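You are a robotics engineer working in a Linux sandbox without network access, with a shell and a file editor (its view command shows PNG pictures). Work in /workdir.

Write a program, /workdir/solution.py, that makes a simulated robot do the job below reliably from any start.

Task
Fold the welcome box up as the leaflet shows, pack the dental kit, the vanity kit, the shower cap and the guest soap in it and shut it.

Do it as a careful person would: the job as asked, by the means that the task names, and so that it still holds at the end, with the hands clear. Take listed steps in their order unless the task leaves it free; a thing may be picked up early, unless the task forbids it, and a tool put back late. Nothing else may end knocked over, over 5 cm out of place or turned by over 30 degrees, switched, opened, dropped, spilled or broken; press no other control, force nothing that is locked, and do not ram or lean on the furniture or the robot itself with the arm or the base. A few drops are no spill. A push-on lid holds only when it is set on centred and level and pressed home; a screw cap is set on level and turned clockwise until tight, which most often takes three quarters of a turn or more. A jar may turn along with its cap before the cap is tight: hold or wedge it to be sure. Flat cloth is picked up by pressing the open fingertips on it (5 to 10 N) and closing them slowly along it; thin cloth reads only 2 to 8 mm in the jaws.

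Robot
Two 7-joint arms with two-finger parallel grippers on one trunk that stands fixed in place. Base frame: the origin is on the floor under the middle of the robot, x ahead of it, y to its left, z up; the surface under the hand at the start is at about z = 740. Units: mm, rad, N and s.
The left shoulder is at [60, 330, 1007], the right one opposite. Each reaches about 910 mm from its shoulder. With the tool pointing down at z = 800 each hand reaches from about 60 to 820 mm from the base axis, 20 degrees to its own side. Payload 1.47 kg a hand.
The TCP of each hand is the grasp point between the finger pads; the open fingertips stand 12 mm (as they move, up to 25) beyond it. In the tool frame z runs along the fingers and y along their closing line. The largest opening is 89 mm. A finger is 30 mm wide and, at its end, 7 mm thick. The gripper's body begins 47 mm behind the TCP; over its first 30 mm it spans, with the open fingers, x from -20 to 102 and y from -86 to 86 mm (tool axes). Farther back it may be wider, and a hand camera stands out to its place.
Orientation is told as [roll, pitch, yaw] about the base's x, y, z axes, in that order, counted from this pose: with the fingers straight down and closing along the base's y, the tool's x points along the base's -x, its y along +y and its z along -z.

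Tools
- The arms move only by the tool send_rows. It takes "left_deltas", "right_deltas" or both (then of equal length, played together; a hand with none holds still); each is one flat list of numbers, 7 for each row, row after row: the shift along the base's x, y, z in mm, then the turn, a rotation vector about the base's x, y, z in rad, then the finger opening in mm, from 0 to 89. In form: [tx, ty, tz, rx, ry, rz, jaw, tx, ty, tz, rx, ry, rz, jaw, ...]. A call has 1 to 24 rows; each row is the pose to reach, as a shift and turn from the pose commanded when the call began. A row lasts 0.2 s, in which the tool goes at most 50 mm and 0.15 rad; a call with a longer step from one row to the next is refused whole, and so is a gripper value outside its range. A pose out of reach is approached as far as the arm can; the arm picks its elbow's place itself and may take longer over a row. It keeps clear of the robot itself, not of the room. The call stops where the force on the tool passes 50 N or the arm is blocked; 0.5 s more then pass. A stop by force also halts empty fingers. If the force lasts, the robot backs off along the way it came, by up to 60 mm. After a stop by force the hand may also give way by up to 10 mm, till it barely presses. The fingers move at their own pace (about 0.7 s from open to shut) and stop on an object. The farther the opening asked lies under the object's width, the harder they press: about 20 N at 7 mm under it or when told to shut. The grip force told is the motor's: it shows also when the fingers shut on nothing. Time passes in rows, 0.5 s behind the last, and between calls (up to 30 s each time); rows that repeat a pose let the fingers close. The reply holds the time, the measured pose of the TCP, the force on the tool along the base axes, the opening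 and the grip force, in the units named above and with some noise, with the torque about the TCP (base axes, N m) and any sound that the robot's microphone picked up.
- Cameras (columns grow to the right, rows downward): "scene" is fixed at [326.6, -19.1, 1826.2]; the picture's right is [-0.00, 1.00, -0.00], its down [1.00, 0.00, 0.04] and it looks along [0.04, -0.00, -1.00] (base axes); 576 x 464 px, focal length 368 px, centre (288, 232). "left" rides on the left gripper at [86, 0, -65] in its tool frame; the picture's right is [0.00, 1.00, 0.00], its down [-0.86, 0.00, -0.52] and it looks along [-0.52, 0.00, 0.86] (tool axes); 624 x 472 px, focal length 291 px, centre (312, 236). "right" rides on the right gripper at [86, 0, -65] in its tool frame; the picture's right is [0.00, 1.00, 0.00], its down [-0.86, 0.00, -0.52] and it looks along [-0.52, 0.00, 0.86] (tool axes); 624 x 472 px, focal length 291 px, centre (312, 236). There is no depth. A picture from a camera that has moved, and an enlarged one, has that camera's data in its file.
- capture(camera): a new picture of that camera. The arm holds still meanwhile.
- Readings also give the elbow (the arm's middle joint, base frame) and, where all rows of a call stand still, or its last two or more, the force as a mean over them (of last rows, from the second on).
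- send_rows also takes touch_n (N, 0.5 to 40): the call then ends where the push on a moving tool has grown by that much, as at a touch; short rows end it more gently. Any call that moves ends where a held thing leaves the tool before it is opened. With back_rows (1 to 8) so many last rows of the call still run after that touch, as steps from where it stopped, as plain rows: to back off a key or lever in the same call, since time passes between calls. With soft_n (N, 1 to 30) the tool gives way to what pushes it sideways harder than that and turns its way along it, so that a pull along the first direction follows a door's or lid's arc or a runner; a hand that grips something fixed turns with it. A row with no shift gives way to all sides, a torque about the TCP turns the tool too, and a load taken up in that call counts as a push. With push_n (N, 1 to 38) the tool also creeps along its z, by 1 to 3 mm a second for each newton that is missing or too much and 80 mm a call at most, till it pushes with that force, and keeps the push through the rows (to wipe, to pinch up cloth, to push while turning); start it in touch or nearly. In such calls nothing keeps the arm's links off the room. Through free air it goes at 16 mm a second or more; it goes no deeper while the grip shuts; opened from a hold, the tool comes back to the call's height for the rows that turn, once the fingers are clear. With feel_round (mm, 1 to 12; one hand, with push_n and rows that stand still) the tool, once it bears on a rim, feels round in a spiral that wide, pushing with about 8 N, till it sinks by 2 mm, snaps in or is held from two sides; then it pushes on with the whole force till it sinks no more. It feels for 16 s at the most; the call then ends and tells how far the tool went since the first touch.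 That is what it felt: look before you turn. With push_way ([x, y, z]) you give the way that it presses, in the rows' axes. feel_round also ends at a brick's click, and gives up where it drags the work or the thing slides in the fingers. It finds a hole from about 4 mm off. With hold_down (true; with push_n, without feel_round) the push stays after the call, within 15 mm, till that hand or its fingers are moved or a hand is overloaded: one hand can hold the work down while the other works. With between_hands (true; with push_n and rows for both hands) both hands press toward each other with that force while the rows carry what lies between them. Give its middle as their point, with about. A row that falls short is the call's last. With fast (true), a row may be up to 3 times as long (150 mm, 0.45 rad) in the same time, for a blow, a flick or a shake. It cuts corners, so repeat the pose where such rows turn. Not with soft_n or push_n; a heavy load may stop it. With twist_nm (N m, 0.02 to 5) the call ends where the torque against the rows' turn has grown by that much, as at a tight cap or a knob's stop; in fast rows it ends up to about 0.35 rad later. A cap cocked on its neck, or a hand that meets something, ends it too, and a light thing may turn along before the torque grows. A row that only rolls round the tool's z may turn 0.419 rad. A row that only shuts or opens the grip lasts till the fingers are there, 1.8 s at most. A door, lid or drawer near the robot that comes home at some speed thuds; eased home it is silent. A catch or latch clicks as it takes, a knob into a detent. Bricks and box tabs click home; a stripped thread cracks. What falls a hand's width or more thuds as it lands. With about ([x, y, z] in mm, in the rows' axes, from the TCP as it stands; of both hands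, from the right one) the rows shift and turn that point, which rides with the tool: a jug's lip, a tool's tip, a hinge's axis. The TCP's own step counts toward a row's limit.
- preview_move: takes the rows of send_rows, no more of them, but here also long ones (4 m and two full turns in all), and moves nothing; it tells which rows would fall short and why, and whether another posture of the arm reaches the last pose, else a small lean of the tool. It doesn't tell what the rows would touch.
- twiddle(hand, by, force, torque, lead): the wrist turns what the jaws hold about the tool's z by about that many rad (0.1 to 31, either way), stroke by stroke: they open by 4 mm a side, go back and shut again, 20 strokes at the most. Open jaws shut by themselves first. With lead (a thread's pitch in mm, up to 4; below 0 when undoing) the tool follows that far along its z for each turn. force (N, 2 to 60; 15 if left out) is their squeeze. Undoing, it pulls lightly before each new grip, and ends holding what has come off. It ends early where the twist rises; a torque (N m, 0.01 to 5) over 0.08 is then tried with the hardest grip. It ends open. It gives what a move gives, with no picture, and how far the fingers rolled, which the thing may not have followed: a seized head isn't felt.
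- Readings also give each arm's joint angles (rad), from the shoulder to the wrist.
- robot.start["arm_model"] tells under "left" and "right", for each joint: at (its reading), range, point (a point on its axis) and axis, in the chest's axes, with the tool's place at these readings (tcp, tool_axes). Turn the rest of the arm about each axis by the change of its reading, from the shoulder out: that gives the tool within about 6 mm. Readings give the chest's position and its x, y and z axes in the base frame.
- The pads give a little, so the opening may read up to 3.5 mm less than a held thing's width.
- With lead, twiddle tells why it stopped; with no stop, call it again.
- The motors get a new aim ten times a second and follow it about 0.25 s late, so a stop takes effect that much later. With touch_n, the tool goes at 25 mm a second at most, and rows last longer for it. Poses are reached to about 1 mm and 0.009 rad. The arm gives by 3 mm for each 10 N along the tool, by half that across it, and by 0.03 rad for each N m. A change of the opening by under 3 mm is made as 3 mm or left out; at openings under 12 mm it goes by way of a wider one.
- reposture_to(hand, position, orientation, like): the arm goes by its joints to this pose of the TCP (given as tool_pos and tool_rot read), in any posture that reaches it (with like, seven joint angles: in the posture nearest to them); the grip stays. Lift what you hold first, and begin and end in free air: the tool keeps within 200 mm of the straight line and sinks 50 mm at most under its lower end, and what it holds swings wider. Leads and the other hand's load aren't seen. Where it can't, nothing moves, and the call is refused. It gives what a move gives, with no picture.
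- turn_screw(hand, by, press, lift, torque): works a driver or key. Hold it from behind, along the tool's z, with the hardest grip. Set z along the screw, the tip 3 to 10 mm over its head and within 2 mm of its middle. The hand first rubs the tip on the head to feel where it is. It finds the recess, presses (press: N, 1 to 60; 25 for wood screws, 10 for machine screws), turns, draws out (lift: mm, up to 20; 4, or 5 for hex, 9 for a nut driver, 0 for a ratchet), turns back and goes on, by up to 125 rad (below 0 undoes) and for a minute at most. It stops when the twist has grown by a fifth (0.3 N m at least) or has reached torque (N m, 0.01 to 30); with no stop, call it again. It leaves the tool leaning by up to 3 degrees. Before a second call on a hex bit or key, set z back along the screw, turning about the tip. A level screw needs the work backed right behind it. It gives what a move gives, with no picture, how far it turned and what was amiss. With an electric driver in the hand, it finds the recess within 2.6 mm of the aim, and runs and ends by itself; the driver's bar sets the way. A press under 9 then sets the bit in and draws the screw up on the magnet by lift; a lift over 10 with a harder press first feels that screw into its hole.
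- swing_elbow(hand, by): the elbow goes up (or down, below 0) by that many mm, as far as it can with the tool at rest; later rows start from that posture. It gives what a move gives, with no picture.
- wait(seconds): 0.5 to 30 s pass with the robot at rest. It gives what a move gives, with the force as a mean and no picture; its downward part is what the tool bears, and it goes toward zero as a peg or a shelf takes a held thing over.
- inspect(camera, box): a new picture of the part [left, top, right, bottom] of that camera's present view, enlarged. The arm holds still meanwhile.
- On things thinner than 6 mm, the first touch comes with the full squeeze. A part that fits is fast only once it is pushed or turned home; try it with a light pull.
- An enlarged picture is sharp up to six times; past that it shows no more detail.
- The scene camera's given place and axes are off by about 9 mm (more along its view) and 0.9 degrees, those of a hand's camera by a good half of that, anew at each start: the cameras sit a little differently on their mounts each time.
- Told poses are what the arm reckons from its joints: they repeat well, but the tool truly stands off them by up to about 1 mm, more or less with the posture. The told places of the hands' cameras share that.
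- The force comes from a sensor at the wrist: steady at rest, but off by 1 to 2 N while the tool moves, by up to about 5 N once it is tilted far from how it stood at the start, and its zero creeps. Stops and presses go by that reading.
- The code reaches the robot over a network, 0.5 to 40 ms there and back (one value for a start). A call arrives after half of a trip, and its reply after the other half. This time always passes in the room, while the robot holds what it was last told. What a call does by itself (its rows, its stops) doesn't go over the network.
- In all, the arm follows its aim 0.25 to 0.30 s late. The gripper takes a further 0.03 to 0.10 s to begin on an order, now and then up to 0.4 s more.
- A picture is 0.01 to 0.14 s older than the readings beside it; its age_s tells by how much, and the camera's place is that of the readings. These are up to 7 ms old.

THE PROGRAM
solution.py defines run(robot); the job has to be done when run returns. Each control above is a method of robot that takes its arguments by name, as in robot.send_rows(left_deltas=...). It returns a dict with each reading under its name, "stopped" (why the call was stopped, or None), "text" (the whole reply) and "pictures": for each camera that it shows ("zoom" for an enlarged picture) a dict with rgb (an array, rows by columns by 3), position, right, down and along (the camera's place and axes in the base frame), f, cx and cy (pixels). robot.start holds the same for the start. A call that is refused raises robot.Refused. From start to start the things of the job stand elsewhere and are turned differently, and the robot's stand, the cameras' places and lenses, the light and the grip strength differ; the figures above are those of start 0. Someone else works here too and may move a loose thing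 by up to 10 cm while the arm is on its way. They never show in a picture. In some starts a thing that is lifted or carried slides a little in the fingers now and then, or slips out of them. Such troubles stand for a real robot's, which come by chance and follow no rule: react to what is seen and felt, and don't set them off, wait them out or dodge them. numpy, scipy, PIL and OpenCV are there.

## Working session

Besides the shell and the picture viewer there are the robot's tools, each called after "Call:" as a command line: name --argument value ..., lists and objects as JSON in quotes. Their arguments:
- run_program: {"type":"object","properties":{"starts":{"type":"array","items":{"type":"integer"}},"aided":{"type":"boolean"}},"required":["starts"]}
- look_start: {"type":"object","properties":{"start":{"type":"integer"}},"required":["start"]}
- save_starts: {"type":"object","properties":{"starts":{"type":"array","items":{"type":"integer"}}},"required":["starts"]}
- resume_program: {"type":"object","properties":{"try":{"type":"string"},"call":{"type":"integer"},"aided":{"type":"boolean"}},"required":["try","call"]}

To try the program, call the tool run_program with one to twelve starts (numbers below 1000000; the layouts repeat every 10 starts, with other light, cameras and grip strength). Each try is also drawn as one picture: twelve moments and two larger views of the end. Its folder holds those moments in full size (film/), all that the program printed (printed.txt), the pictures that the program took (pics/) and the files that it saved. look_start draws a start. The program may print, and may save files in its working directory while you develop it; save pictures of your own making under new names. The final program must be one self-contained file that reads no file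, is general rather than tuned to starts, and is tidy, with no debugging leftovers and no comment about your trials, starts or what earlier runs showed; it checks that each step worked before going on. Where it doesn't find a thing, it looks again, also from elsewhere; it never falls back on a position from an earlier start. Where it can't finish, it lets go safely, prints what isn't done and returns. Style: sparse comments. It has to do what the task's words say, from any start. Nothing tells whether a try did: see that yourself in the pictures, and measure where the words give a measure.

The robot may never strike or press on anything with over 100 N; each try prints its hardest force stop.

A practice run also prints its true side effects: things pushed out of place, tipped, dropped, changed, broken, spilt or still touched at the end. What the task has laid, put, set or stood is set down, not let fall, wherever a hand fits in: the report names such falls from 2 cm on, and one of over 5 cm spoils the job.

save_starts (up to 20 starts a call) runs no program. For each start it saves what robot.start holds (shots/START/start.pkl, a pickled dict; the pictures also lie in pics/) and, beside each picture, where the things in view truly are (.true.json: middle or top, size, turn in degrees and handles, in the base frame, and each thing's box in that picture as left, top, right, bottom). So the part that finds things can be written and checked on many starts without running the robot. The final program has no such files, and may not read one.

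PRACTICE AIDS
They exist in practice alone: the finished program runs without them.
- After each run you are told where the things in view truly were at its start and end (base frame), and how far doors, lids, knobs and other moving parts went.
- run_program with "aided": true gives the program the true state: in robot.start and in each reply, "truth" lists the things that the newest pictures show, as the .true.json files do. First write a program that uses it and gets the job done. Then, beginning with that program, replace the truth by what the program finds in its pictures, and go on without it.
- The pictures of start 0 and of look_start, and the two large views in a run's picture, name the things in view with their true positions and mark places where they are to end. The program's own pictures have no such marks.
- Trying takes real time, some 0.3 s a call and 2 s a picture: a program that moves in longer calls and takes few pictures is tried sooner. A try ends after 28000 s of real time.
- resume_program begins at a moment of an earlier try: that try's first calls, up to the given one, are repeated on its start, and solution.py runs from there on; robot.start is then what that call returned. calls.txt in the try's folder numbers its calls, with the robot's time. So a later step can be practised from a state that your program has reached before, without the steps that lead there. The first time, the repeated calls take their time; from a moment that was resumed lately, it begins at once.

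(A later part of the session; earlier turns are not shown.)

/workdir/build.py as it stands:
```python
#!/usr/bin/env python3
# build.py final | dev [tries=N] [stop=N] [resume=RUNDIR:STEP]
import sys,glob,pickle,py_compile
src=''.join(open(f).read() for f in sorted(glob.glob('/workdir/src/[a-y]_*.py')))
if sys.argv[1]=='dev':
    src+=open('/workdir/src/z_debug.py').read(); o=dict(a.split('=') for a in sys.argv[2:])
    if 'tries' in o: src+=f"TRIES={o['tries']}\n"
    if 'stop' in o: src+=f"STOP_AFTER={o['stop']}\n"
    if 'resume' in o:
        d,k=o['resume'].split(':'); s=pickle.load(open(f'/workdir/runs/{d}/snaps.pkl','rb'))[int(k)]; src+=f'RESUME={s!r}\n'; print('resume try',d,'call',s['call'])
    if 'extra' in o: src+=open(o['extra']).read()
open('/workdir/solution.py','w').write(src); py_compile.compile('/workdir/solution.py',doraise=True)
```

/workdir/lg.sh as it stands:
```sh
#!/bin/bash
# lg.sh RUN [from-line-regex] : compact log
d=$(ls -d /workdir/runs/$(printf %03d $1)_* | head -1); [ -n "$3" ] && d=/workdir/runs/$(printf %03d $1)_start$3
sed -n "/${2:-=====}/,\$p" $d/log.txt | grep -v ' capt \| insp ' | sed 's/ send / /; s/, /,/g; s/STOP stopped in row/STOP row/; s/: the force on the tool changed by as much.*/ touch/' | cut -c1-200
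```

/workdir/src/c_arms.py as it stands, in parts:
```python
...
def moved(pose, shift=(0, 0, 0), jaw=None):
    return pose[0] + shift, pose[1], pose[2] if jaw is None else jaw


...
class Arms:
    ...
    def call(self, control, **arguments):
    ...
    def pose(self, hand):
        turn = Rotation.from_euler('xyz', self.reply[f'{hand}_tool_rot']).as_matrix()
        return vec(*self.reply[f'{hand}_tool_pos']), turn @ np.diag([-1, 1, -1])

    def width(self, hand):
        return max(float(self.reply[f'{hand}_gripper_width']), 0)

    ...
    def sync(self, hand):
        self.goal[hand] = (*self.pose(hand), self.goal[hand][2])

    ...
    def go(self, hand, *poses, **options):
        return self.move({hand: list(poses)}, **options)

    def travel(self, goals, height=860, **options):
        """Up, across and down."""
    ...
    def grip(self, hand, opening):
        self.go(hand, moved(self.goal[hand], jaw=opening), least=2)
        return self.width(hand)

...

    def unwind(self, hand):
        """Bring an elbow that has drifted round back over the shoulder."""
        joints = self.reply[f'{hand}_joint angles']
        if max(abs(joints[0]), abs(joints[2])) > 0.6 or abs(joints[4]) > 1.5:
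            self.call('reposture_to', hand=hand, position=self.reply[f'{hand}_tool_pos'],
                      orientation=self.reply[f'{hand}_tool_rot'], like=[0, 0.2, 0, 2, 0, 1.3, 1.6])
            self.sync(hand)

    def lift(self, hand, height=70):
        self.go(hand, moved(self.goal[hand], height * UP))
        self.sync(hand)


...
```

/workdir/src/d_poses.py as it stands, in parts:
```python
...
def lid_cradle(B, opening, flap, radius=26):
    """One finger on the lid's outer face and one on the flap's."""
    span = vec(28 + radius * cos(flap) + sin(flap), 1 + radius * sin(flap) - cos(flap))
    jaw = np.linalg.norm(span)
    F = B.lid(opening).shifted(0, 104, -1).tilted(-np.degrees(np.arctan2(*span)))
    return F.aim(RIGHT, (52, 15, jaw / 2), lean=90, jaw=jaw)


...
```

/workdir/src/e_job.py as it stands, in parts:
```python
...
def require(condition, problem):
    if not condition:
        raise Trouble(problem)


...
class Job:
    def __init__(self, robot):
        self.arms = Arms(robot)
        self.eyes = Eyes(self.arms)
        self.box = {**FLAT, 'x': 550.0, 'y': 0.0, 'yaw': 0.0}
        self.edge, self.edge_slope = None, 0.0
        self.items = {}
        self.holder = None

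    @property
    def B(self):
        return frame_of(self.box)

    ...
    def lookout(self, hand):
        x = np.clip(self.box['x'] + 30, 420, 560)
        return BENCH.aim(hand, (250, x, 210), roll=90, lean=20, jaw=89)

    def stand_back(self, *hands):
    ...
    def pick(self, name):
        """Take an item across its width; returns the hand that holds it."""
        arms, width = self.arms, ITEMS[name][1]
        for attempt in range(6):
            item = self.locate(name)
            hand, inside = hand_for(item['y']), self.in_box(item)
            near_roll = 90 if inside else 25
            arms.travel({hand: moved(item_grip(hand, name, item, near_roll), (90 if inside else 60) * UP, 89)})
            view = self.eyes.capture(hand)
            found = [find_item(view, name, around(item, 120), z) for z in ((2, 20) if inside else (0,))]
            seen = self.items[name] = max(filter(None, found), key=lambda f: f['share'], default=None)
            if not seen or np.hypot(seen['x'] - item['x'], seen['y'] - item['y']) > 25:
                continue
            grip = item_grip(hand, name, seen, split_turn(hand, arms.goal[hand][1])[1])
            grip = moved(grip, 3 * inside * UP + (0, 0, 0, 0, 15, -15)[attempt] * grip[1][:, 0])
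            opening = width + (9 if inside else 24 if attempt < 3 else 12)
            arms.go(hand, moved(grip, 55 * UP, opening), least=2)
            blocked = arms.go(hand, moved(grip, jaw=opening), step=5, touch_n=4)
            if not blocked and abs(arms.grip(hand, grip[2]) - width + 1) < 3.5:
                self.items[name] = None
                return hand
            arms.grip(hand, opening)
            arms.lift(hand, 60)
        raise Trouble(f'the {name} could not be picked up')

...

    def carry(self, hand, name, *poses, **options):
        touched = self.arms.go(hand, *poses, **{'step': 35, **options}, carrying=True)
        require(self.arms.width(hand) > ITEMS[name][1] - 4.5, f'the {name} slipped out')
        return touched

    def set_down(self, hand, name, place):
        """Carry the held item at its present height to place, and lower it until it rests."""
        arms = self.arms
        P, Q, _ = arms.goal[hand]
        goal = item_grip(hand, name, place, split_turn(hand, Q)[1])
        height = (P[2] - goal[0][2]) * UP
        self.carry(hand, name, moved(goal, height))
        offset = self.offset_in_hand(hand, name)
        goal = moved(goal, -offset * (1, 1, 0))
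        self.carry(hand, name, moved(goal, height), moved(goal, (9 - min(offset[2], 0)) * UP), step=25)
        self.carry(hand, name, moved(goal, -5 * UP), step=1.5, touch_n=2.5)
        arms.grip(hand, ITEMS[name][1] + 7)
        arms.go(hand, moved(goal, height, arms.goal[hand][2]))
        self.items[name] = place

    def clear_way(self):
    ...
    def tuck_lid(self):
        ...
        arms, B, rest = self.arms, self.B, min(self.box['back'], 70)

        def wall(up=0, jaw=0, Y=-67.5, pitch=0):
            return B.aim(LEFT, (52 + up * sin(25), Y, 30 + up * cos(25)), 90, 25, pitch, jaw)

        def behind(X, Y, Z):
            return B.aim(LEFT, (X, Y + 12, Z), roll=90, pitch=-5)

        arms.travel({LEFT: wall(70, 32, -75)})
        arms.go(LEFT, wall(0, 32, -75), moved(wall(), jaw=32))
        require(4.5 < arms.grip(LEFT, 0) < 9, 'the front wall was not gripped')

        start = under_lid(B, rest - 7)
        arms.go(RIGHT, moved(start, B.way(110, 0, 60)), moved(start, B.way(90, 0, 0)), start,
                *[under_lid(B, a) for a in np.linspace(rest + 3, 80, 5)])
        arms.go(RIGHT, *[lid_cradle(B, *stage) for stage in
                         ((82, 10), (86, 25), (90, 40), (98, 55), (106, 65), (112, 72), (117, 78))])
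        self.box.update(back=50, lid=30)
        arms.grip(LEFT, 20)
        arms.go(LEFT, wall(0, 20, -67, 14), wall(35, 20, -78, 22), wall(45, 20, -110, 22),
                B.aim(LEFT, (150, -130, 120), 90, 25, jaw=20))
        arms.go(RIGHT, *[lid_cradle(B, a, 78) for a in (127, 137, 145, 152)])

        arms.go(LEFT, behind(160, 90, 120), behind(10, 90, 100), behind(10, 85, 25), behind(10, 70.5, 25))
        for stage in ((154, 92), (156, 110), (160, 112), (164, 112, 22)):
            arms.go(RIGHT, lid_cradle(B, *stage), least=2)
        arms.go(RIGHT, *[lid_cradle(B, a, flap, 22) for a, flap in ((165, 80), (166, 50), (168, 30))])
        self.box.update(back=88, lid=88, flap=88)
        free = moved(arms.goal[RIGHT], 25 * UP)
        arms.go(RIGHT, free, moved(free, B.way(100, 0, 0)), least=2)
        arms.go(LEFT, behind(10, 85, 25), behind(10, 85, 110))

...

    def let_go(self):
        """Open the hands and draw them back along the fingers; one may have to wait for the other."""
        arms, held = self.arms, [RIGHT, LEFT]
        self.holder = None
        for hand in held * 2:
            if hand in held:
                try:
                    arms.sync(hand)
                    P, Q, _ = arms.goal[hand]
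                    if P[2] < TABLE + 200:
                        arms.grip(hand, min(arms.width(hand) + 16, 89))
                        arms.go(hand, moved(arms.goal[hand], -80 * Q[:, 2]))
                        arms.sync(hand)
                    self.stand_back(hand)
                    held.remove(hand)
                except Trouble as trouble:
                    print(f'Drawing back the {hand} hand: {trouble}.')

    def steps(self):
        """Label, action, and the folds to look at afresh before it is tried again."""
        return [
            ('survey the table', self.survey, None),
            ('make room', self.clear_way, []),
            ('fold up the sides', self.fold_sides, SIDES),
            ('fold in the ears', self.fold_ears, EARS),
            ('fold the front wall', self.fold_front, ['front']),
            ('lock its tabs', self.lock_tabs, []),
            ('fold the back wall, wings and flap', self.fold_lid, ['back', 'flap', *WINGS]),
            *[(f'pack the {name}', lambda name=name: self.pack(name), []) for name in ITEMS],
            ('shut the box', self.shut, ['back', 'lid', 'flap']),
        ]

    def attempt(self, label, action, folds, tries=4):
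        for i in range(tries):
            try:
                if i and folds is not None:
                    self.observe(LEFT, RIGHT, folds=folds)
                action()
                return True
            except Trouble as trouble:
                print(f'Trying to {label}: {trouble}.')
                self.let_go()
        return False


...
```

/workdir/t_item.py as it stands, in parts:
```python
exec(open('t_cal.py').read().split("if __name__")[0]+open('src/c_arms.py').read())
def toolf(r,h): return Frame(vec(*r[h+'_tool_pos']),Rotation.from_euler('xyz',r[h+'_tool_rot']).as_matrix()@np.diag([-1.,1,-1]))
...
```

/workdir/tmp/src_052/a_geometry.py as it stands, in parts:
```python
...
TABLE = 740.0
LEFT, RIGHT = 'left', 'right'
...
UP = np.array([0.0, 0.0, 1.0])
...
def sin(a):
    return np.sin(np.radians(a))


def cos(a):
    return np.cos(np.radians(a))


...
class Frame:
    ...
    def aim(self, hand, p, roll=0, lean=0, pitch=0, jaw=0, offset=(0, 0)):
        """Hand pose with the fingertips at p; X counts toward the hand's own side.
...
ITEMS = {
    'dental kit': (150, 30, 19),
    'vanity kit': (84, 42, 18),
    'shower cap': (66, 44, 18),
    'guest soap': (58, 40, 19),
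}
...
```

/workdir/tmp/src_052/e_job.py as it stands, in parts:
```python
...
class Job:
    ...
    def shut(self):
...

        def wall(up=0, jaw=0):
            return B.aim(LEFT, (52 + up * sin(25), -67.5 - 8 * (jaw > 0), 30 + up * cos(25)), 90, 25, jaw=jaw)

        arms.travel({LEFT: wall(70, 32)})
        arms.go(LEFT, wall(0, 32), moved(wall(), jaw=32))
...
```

```bash
cd /workdir && cp -r src tmp/src_053 && python3 - <<'E'
import re
p='src/e_job.py'; s=open(p).read()
old=s[s.index("        def wall(up=0, jaw=0, Y=-67.5, pitch=0):"):s.index("        def behind(X, Y, Z):")]
new='''        def wall(up=0, jaw=0):
            return B.aim(LEFT, (52 + up * sin(32), -67.5 - 0.3 * jaw, 30 + up * cos(32)), 90, 32, jaw=jaw)

'''
s=s.replace(old,new)
s=s.replace("""        arms.travel({LEFT: wall(70, 32, -75)})
        arms.go(LEFT, wall(0, 32, -75), moved(wall(), jaw=32))
""","""        arms.travel({LEFT: wall(60, 30)}, 840)
        arms.go(LEFT, wall(0, 30), moved(wall(), jaw=30))
""")
old=s[s.index("        arms.go(RIGHT, *[lid_cradle(B, *stage) for stage in\n"):s.index("        arms.go(LEFT, behind(160, 90, 120)")]
new='''        arms.go(RIGHT, *[lid_cradle(B, *stage) for stage in ((82, 10), (86, 25), (90, 40), (98, 55), (108, 67))])
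        self.box.update(back=50, lid=30)
        arms.grip(LEFT, 18)
        arms.go(LEFT, wall(0, 18), wall(45, 18), B.aim(LEFT, (180, -85, 100), 90, 25, jaw=18))
        arms.go(RIGHT, *[lid_cradle(B, a, 78) for a in (117, 127, 137, 145, 152)])

'''
s=s.replace(old,new)
open(p,'w').write(s)
E
./build.py dev resume=053_start0:11
```

```text
resume try 053_start0 call 322
```

Call:
resume_program --try "053_start0" --call 322 --aided true

```text
start 0: the program ran to its end; ended at 550 s after 33 calls; force stops 0; side effects: none; picture: runs/054_start0/film.png
truly, at the start (base frame, mm): welcome box middle [432.0, -39.0, 741.0], turned -81.0 degrees; dental kit middle [541.0, -299.0, 749.0], turned 64.0 degrees; welcome box inside top [433.0, -39.0, 742.0], turned -81.0 degrees; vanity kit middle [386.0, -393.0, 749.0], turned -180.0 degrees; shower cap middle [618.0, 246.0, 749.0], turned 68.0 degrees; guest soap middle [347.0, 252.0, 749.0], turned 49.0 degrees; welcome box left side middle [414.0, 82.0, 741.0], turned to 0.0 degrees (shut 90.0, open 0.0); welcome box left back ear middle [508.0, 95.0, 741.0], turned to 0.0 degrees (shut 90.0, open 0.0); welcome box right side middle [450.0, -160.0, 741.0], turned to 0.0 degrees (shut 90.0, open 0.0); welcome box right front ear middle [354.0, -174.0, 741.0], turned to -0.0 degrees (shut 90.0, open 0.0); welcome box left front ear middle [318.0, 67.0, 741.0], turned to -0.0 degrees (shut 90.0, open 0.0); welcome box right back ear middle [544.0, -146.0, 741.0], turned to 0.0 degrees (shut 90.0, open 0.0); welcome box left lid wing middle [604.0, 100.0, 741.0], turned to 0.0 degrees (shut 90.0, open 0.0); welcome box back wall middle [526.0, -25.0, 741.0], turned to -0.0 degrees (shut 90.0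, open 0.0); welcome box front wall middle [337.0, -53.0, 741.0], turned to -0.0 degrees (shut 90.0, open 0.0); welcome box wall top middle [309.0, -58.0, 741.0], turned to -0.0 degrees (shut 90.0, open 0.0)
truly, at the end (base frame, mm): welcome box middle [419.0, 15.0, 741.0], turned -88.0 degrees; welcome box left lid wing middle [418.0, 106.0, 771.0], turned to 94.5 degrees (shut 90.0, open 0.0); welcome box left side middle [415.0, 111.0, 767.0], turned to 89.4 degrees (shut 90.0, open 0.0); welcome box right side middle [423.0, -81.0, 767.0], turned to 89.4 degrees (shut 90.0, open 0.0); welcome box right lid wing middle [425.0, -76.0, 771.0], turned to 93.3 degrees (shut 90.0, open 0.0); welcome box right back ear middle [489.0, -51.0, 767.0], turned to 89.5 degrees (shut 90.0, open 0.0); welcome box lid middle [424.0, 15.0, 791.0], turned to 93.8 degrees (shut 90.0, open 0.0); welcome box back wall middle [489.0, 18.0, 767.0], turned to 87.8 degrees (shut 90.0, open 0.0); welcome box wall top middle [351.0, 12.0, 793.0], turned to 88.6 degrees (shut 90.0, open 0.0); welcome box lid flap middle [358.0, 12.0, 767.0], turned to 86.0 degrees (shut 90.0, open 0.0); welcome box inner wall middle [354.0, 12.0, 768.0], turned to 90.6 degrees (shut 90.0, open 0.0); welcome box front wall middle [349.0, 12.0, 767.0], turned to 89.5 degrees (shut 90.0, open 0.0)
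truly, parts that move: welcome box left side turns from 90 (shut) to 0 (open) degrees: 0 at the start, 0 to 143.4 on the way, 89.4 at the end; welcome box left back ear turns from 90 (shut) to 0 (open) degrees: 0 at the start, -11.7 to 159.7 on the way, 89.5 at the end; welcome box right side turns from 90 (shut) to 0 (open) degrees: 0 at the start, 0 to 144 on the way, 89.4 at the end; welcome box right front ear turns from 90 (shut) to 0 (open) degrees: -0 at the start, -13 to 158.2 on the way, 89.6 at the end; welcome box left front ear turns from 90 (shut) to 0 (open) degrees: -0 at the start, -11.7 to 159.7 on the way, 89.6 at the end; welcome box right back ear turns from 90 (shut) to 0 (open) degrees: 0 at the start, -12.9 to 158.2 on the way, 89.5 at the end; welcome box left lid wing turns from 90 (shut) to 0 (open) degrees: 0 at the start, 0 to 153 on the way, 94.5 at the end; welcome box back wall turns from 90 (shut) to 0 (open) degrees: -0 at the start, -2.8 to 90.5 on the way, 87.8 at the end
end {'fro': 90, 'top': 89, 'inn': 91, 'bac': 88, 'lid': 94, 'fla': 86, 'RS': 89, 'RW': 93, 'RBE': 90, 'LS': 89, 'LW': 94, 'LBE': 90}
```

```bash
cd /workdir && ./lg.sh 54 | head -40; cat runs/054_start0/joints.txt | head -30
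```

```text
===== 11 shut the box call 323
   OBS [419.9,13.7,-88.1] err [-1.4,-0.2,-0.1] 
327 501.3 shut/tuck_lid |l [344,103,843] F=[-0.4,0.8,0.7] w=29.9 fro=90 top=89 inn=90 bac=34 RS=89 RBE=89 LS=89 LW=95 LBE=90
328 502.6 shut/tuck_lid |l [354,71,791] F=[-0.2,1.0,1.0] w=29.9 
329 503.9 tuck_lid/grip |l [354,71,791] F=[-0.2,1.2,0.8] w=6.7 g=20.1 
330 509.3 shut/tuck_lid |r [538,-60,898] F=[-0.1,0.0,-0.2] w=0.0 g=16.1 bac=79 lid=5 fla=53 RW=94
331 511.9 shut/tuck_lid |r [453,-62,917] F=[0.3,-0.6,0.5] w=46.1 bac=90 lid=21 fla=61
332 513.4 tuck_lid/grip |l [354,71,791] F=[0.0,0.8,0.7] w=17.7 
333 515.0 shut/tuck_lid |l [332,197,864] F=[-0.3,1.1,0.7] w=17.7 fla=63
334 519.1 shut/tuck_lid |r [377,-65,853] F=[-0.9,-0.2,0.6] w=43.2 lid=63 fla=73
335 522.1 shut/tuck_lid |l [508,21,790] F=[0.0,0.7,-0.5] w=0.0 g=16.6 fla=70
336 523.0 shut/tuck_lid |r [376,-65,846] F=[-1.5,-0.8,0.5] w=38.0 lid=67 fla=82
337 524.0 shut/tuck_lid |r [376,-66,840] F=[-2.4,-1.1,0.7] w=32.5 bac=87 lid=72 fla=97
338 525.0 shut/tuck_lid |r [373,-66,831] F=[-2.2,-1.2,0.7] w=32.5 lid=76
339 525.9 shut/tuck_lid |r [371,-66,827] F=[-1.8,-0.7,0.7] w=30.4 lid=79
340 528.0 shut/tuck_lid |r [366,-64,829] F=[-0.3,-0.3,0.4] w=49.6 lid=82 fla=94
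341 529.6 shut/tuck_lid |r [368,-164,853] F=[-0.2,-0.4,-0.2] w=49.6 
342 530.7 shut/tuck_lid |l [522,22,875] F=[-0.9,0.3,-1.2] w=0.0 g=16.4 
343 532.1 shut |l [393,21,840] F=[-0.1,0.2,0.9] w=0.0 g=16.0 
344 533.9 shut |l [392,22,818] F=[-0.7,0.2,1.1] w=0.0 g=14.2 lid=94 fla=86
345 537.4 wait shut/wait 
346 538.7 shut |l [393,22,835] F=[-0.4,-0.2,-0.2] w=0.0 g=16.2 
347 544.1 shut/stand_back |r [435,-238,960] F=[-0.1,0.0,0.2] w=88.4 |l [453,249,963] F=[-0.2,1.0,0.3] w=88.7 
348 545.6 shut/stand_back |r [450,-255,960] F=[-0.4,0.3,0.2] w=88.4 
349 549.3 repo stand_back/unwind
   OBS [417.9,14.4,-87.7] err [-1.0,-0.6,-0.1] bac=86/88 lid=94/94 fla=88/86 RBE=81/90
END {'fro': 90,'top': 89,'inn': 91,'bac': 88,'lid': 94,'fla': 86,'RS': 89,'RW': 93,'RBE': 90,'LS': 89,'LW': 94,'LBE': 90} {'dental kit': ([5.0,44.0,11.0],0),'vanity kit': ([38.0,-12.0,11.0],0),'shower
327 tuck_lid l[0.5, -0.2, 0.1, 2.8, 1.1, 0.6, 1.2]
328 tuck_lid l[0.5, 0.0, 0.1, 2.6, 1.4, 0.4, 1.0]
329 grip l[0.5, 0.0, 0.1, 2.6, 1.4, 0.4, 1.0]
330 tuck_lid r[0.1, 0.6, -0.1, 2.0, 1.6, 1.6, -1.0]
331 tuck_lid r[0.2, 0.4, -0.1, 2.3, 1.6, 1.6, -2.0]
332 grip l[0.5, 0.0, 0.1, 2.6, 1.4, 0.4, 1.0]
333 tuck_lid l[0.2, -0.5, 0.0, 2.9, 0.7, 0.7, 1.4]
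334 tuck_lid r[-1.4, 1.5, 1.2, 2.6, 0.4, 0.4, -2.5]
335 tuck_lid l[0.4, 0.5, 0.2, 1.9, -0.1, 0.8, 2.3]
336 tuck_lid r[-1.4, 1.5, 1.2, 2.6, 0.3, 0.4, -2.6]
337 tuck_lid r[-1.4, 1.6, 1.1, 2.6, 0.2, 0.4, -2.7]
338 tuck_lid r[-1.4, 1.6, 1.1, 2.6, 0.1, 0.4, -2.7]
339 tuck_lid r[-1.4, 1.6, 1.1, 2.6, 0.1, 0.4, -2.7]
340 tuck_lid r[-1.4, 1.5, 1.1, 2.6, 0.3, 0.4, -2.4]
341 tuck_lid r[-1.6, 1.3, 1.1, 2.6, 0.3, 0.7, -2.3]
342 tuck_lid l[0.4, 0.4, 0.2, 1.7, -0.0, 1.0, 2.2]
343 shut l[0.4, 0.1, 0.3, 2.4, 0.2, 0.6, 2.2]
344 shut l[0.4, 0.1, 0.3, 2.4, 0.2, 0.5, 2.2]
346 shut l[0.4, 0.1, 0.3, 2.4, 0.2, 0.5, 2.2]
347 stand_back r[-2.4, 0.3, 2.4, 2.4, 0.4, 1.0, 0.8] l[0.2, -0.2, -0.1, 2.3, 0.4, 1.0, 1.4]
348 stand_back r[-2.5, 0.3, 2.5, 2.4, 0.2, 1.0, 1.5]
349 unwind r[-0.0, -0.2, 0.0, 2.3, 0.4, 1.1, 1.4]
```

```bash
cd /workdir && python3 - <<'E'
p='src/c_arms.py'; s=open(p).read()
old=s[s.index("    def unwind(self, hand):"):s.index("    def lift(self, hand, height=70):")]
new='''    def swing_to(self, hand, pose):
        """Go by the joints, into the posture with the elbow over the shoulder."""
        turn = Rotation.from_matrix(pose[1] @ np.diag([-1, 1, -1])).as_euler('xyz')
        self.call('reposture_to', hand=hand, position=pose[0].tolist(), orientation=turn.tolist(),
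                  like=[0, 0.2, 0, 2, 0, 1.3, 1.6])
        self.sync(hand)

    def unwind(self, hand):
        joints = self.reply[f'{hand}_joint angles']
        if max(abs(joints[0]), abs(joints[2])) > 0.6 or abs(joints[4]) > 1.5:
            self.swing_to(hand, self.pose(hand))

'''
s=s.replace(old,new); open(p,'w').write(s)

p='src/e_job.py'; s=open(p).read()
old=s[s.index("    def let_go(self):"):s.index("    def steps(self):")]
new='''    def draw_back(self, hand):
        """Put down what the hand holds, open it and withdraw it along the fingers."""
        arms = self.arms
        arms.sync(hand)
        P, Q, _ = arms.goal[hand]
        name = self.held.pop(hand, None)
        if name and self.holds(hand, name):
            arms.go(hand, moved(arms.goal[hand], (TABLE + 25 - P[2]) * UP), step=4, touch_n=2.5)
        if P[2] < TABLE + 200:
            arms.grip(hand, min(arms.width(hand) + 16, 89))
            arms.go(hand, moved(arms.goal[hand], -80 * Q[:, 2]))
            arms.sync(hand)
        self.stand_back(hand)

    def swing_back(self, hand):
        require(self.arms.pose(hand)[0][2] > TABLE + 100, 'it is too low to swing away')
        self.arms.swing_to(hand, self.lookout(hand))

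    def let_go(self):
        """Get both hands clear; one may have to wait for the other, or be at the end of a joint."""
        self.holder = None
        busy = [RIGHT, LEFT]
        for way in (self.draw_back, self.draw_back, self.swing_back):
            for hand in busy[:]:
                try:
                    way(hand)
                    busy.remove(hand)
                except Trouble as trouble:
                    print(f'Drawing back the {hand} hand: {trouble}.')
        return not busy

'''
s=s.replace(old,new)
s=s.replace("""                print(f'Trying to {label}: {trouble}.')
                self.let_go()
""","""                print(f'Trying to {label}: {trouble}.')
                if not self.let_go():
                    break
""")
s=s.replace("""        self.items = {}
        self.holder = None
""","""        self.items, self.held = {}, {}
        self.holder = None
""")
s=s.replace("""                self.items[name] = None
                return hand
""","""                self.items[name], self.held[hand] = None, name
                return hand
""")
s=s.replace("""    def carry(self, hand, name, *poses, **options):
        touched = self.arms.go(hand, *poses, **{'step': 35, **options}, carrying=True)
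        require(self.arms.width(hand) > ITEMS[name][1] - 4.5, f'the {name} slipped out')
        return touched
""","""    def holds(self, hand, name):
        return self.arms.width(hand) > ITEMS[name][1] - 4.5

    def carry(self, hand, name, *poses, **options):
        self.arms.go(hand, *poses, **{'step': 35, **options}, carrying=True)
        require(self.holds(hand, name), f'the {name} slipped out')
""")
s=s.replace("""        arms.grip(hand, ITEMS[name][1] + 7)
        arms.go(hand, moved(goal, height, arms.goal[hand][2]))
""","""        arms.grip(hand, ITEMS[name][1] + 7)
        del self.held[hand]
        arms.go(hand, moved(goal, height, arms.goal[hand][2]))
""")
s=s.replace("""        arms.go(RIGHT, *[lid_cradle(B, a, 78) for a in (117, 127, 137, 145, 152)])
""","""        require(not arms.go(RIGHT, *[lid_cradle(B, a, 78) for a in (117, 127, 137, 145, 152)], touch_n=12),
                'the wings did not go into the box')
""")
open(p,'w').write(s)
E
grep -n "self.carry\|= self.carry" src/e_job.py | head -20; ./build.py dev tries=4
```

```text
196:        self.carry(hand, name, moved(goal, height))
199:        self.carry(hand, name, moved(goal, height), moved(goal, (9 - min(offset[2], 0)) * UP), step=25)
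200:        self.carry(hand, name, moved(goal, -5 * UP), step=1.5, touch_n=2.5)
244:            self.carry(hand, name, moved(self.arms.goal[hand], 28 * UP))
259:            self.carry(hand, name, moved(here, 28 * UP), beside)
261:            self.carry(hand, name, moved(here, 72 * UP), moved(beside, 44 * UP), beside)
263:        self.carry(hand, name, item_grip(hand, name, over(SIGN[hand] * 200, 70), 90))
```

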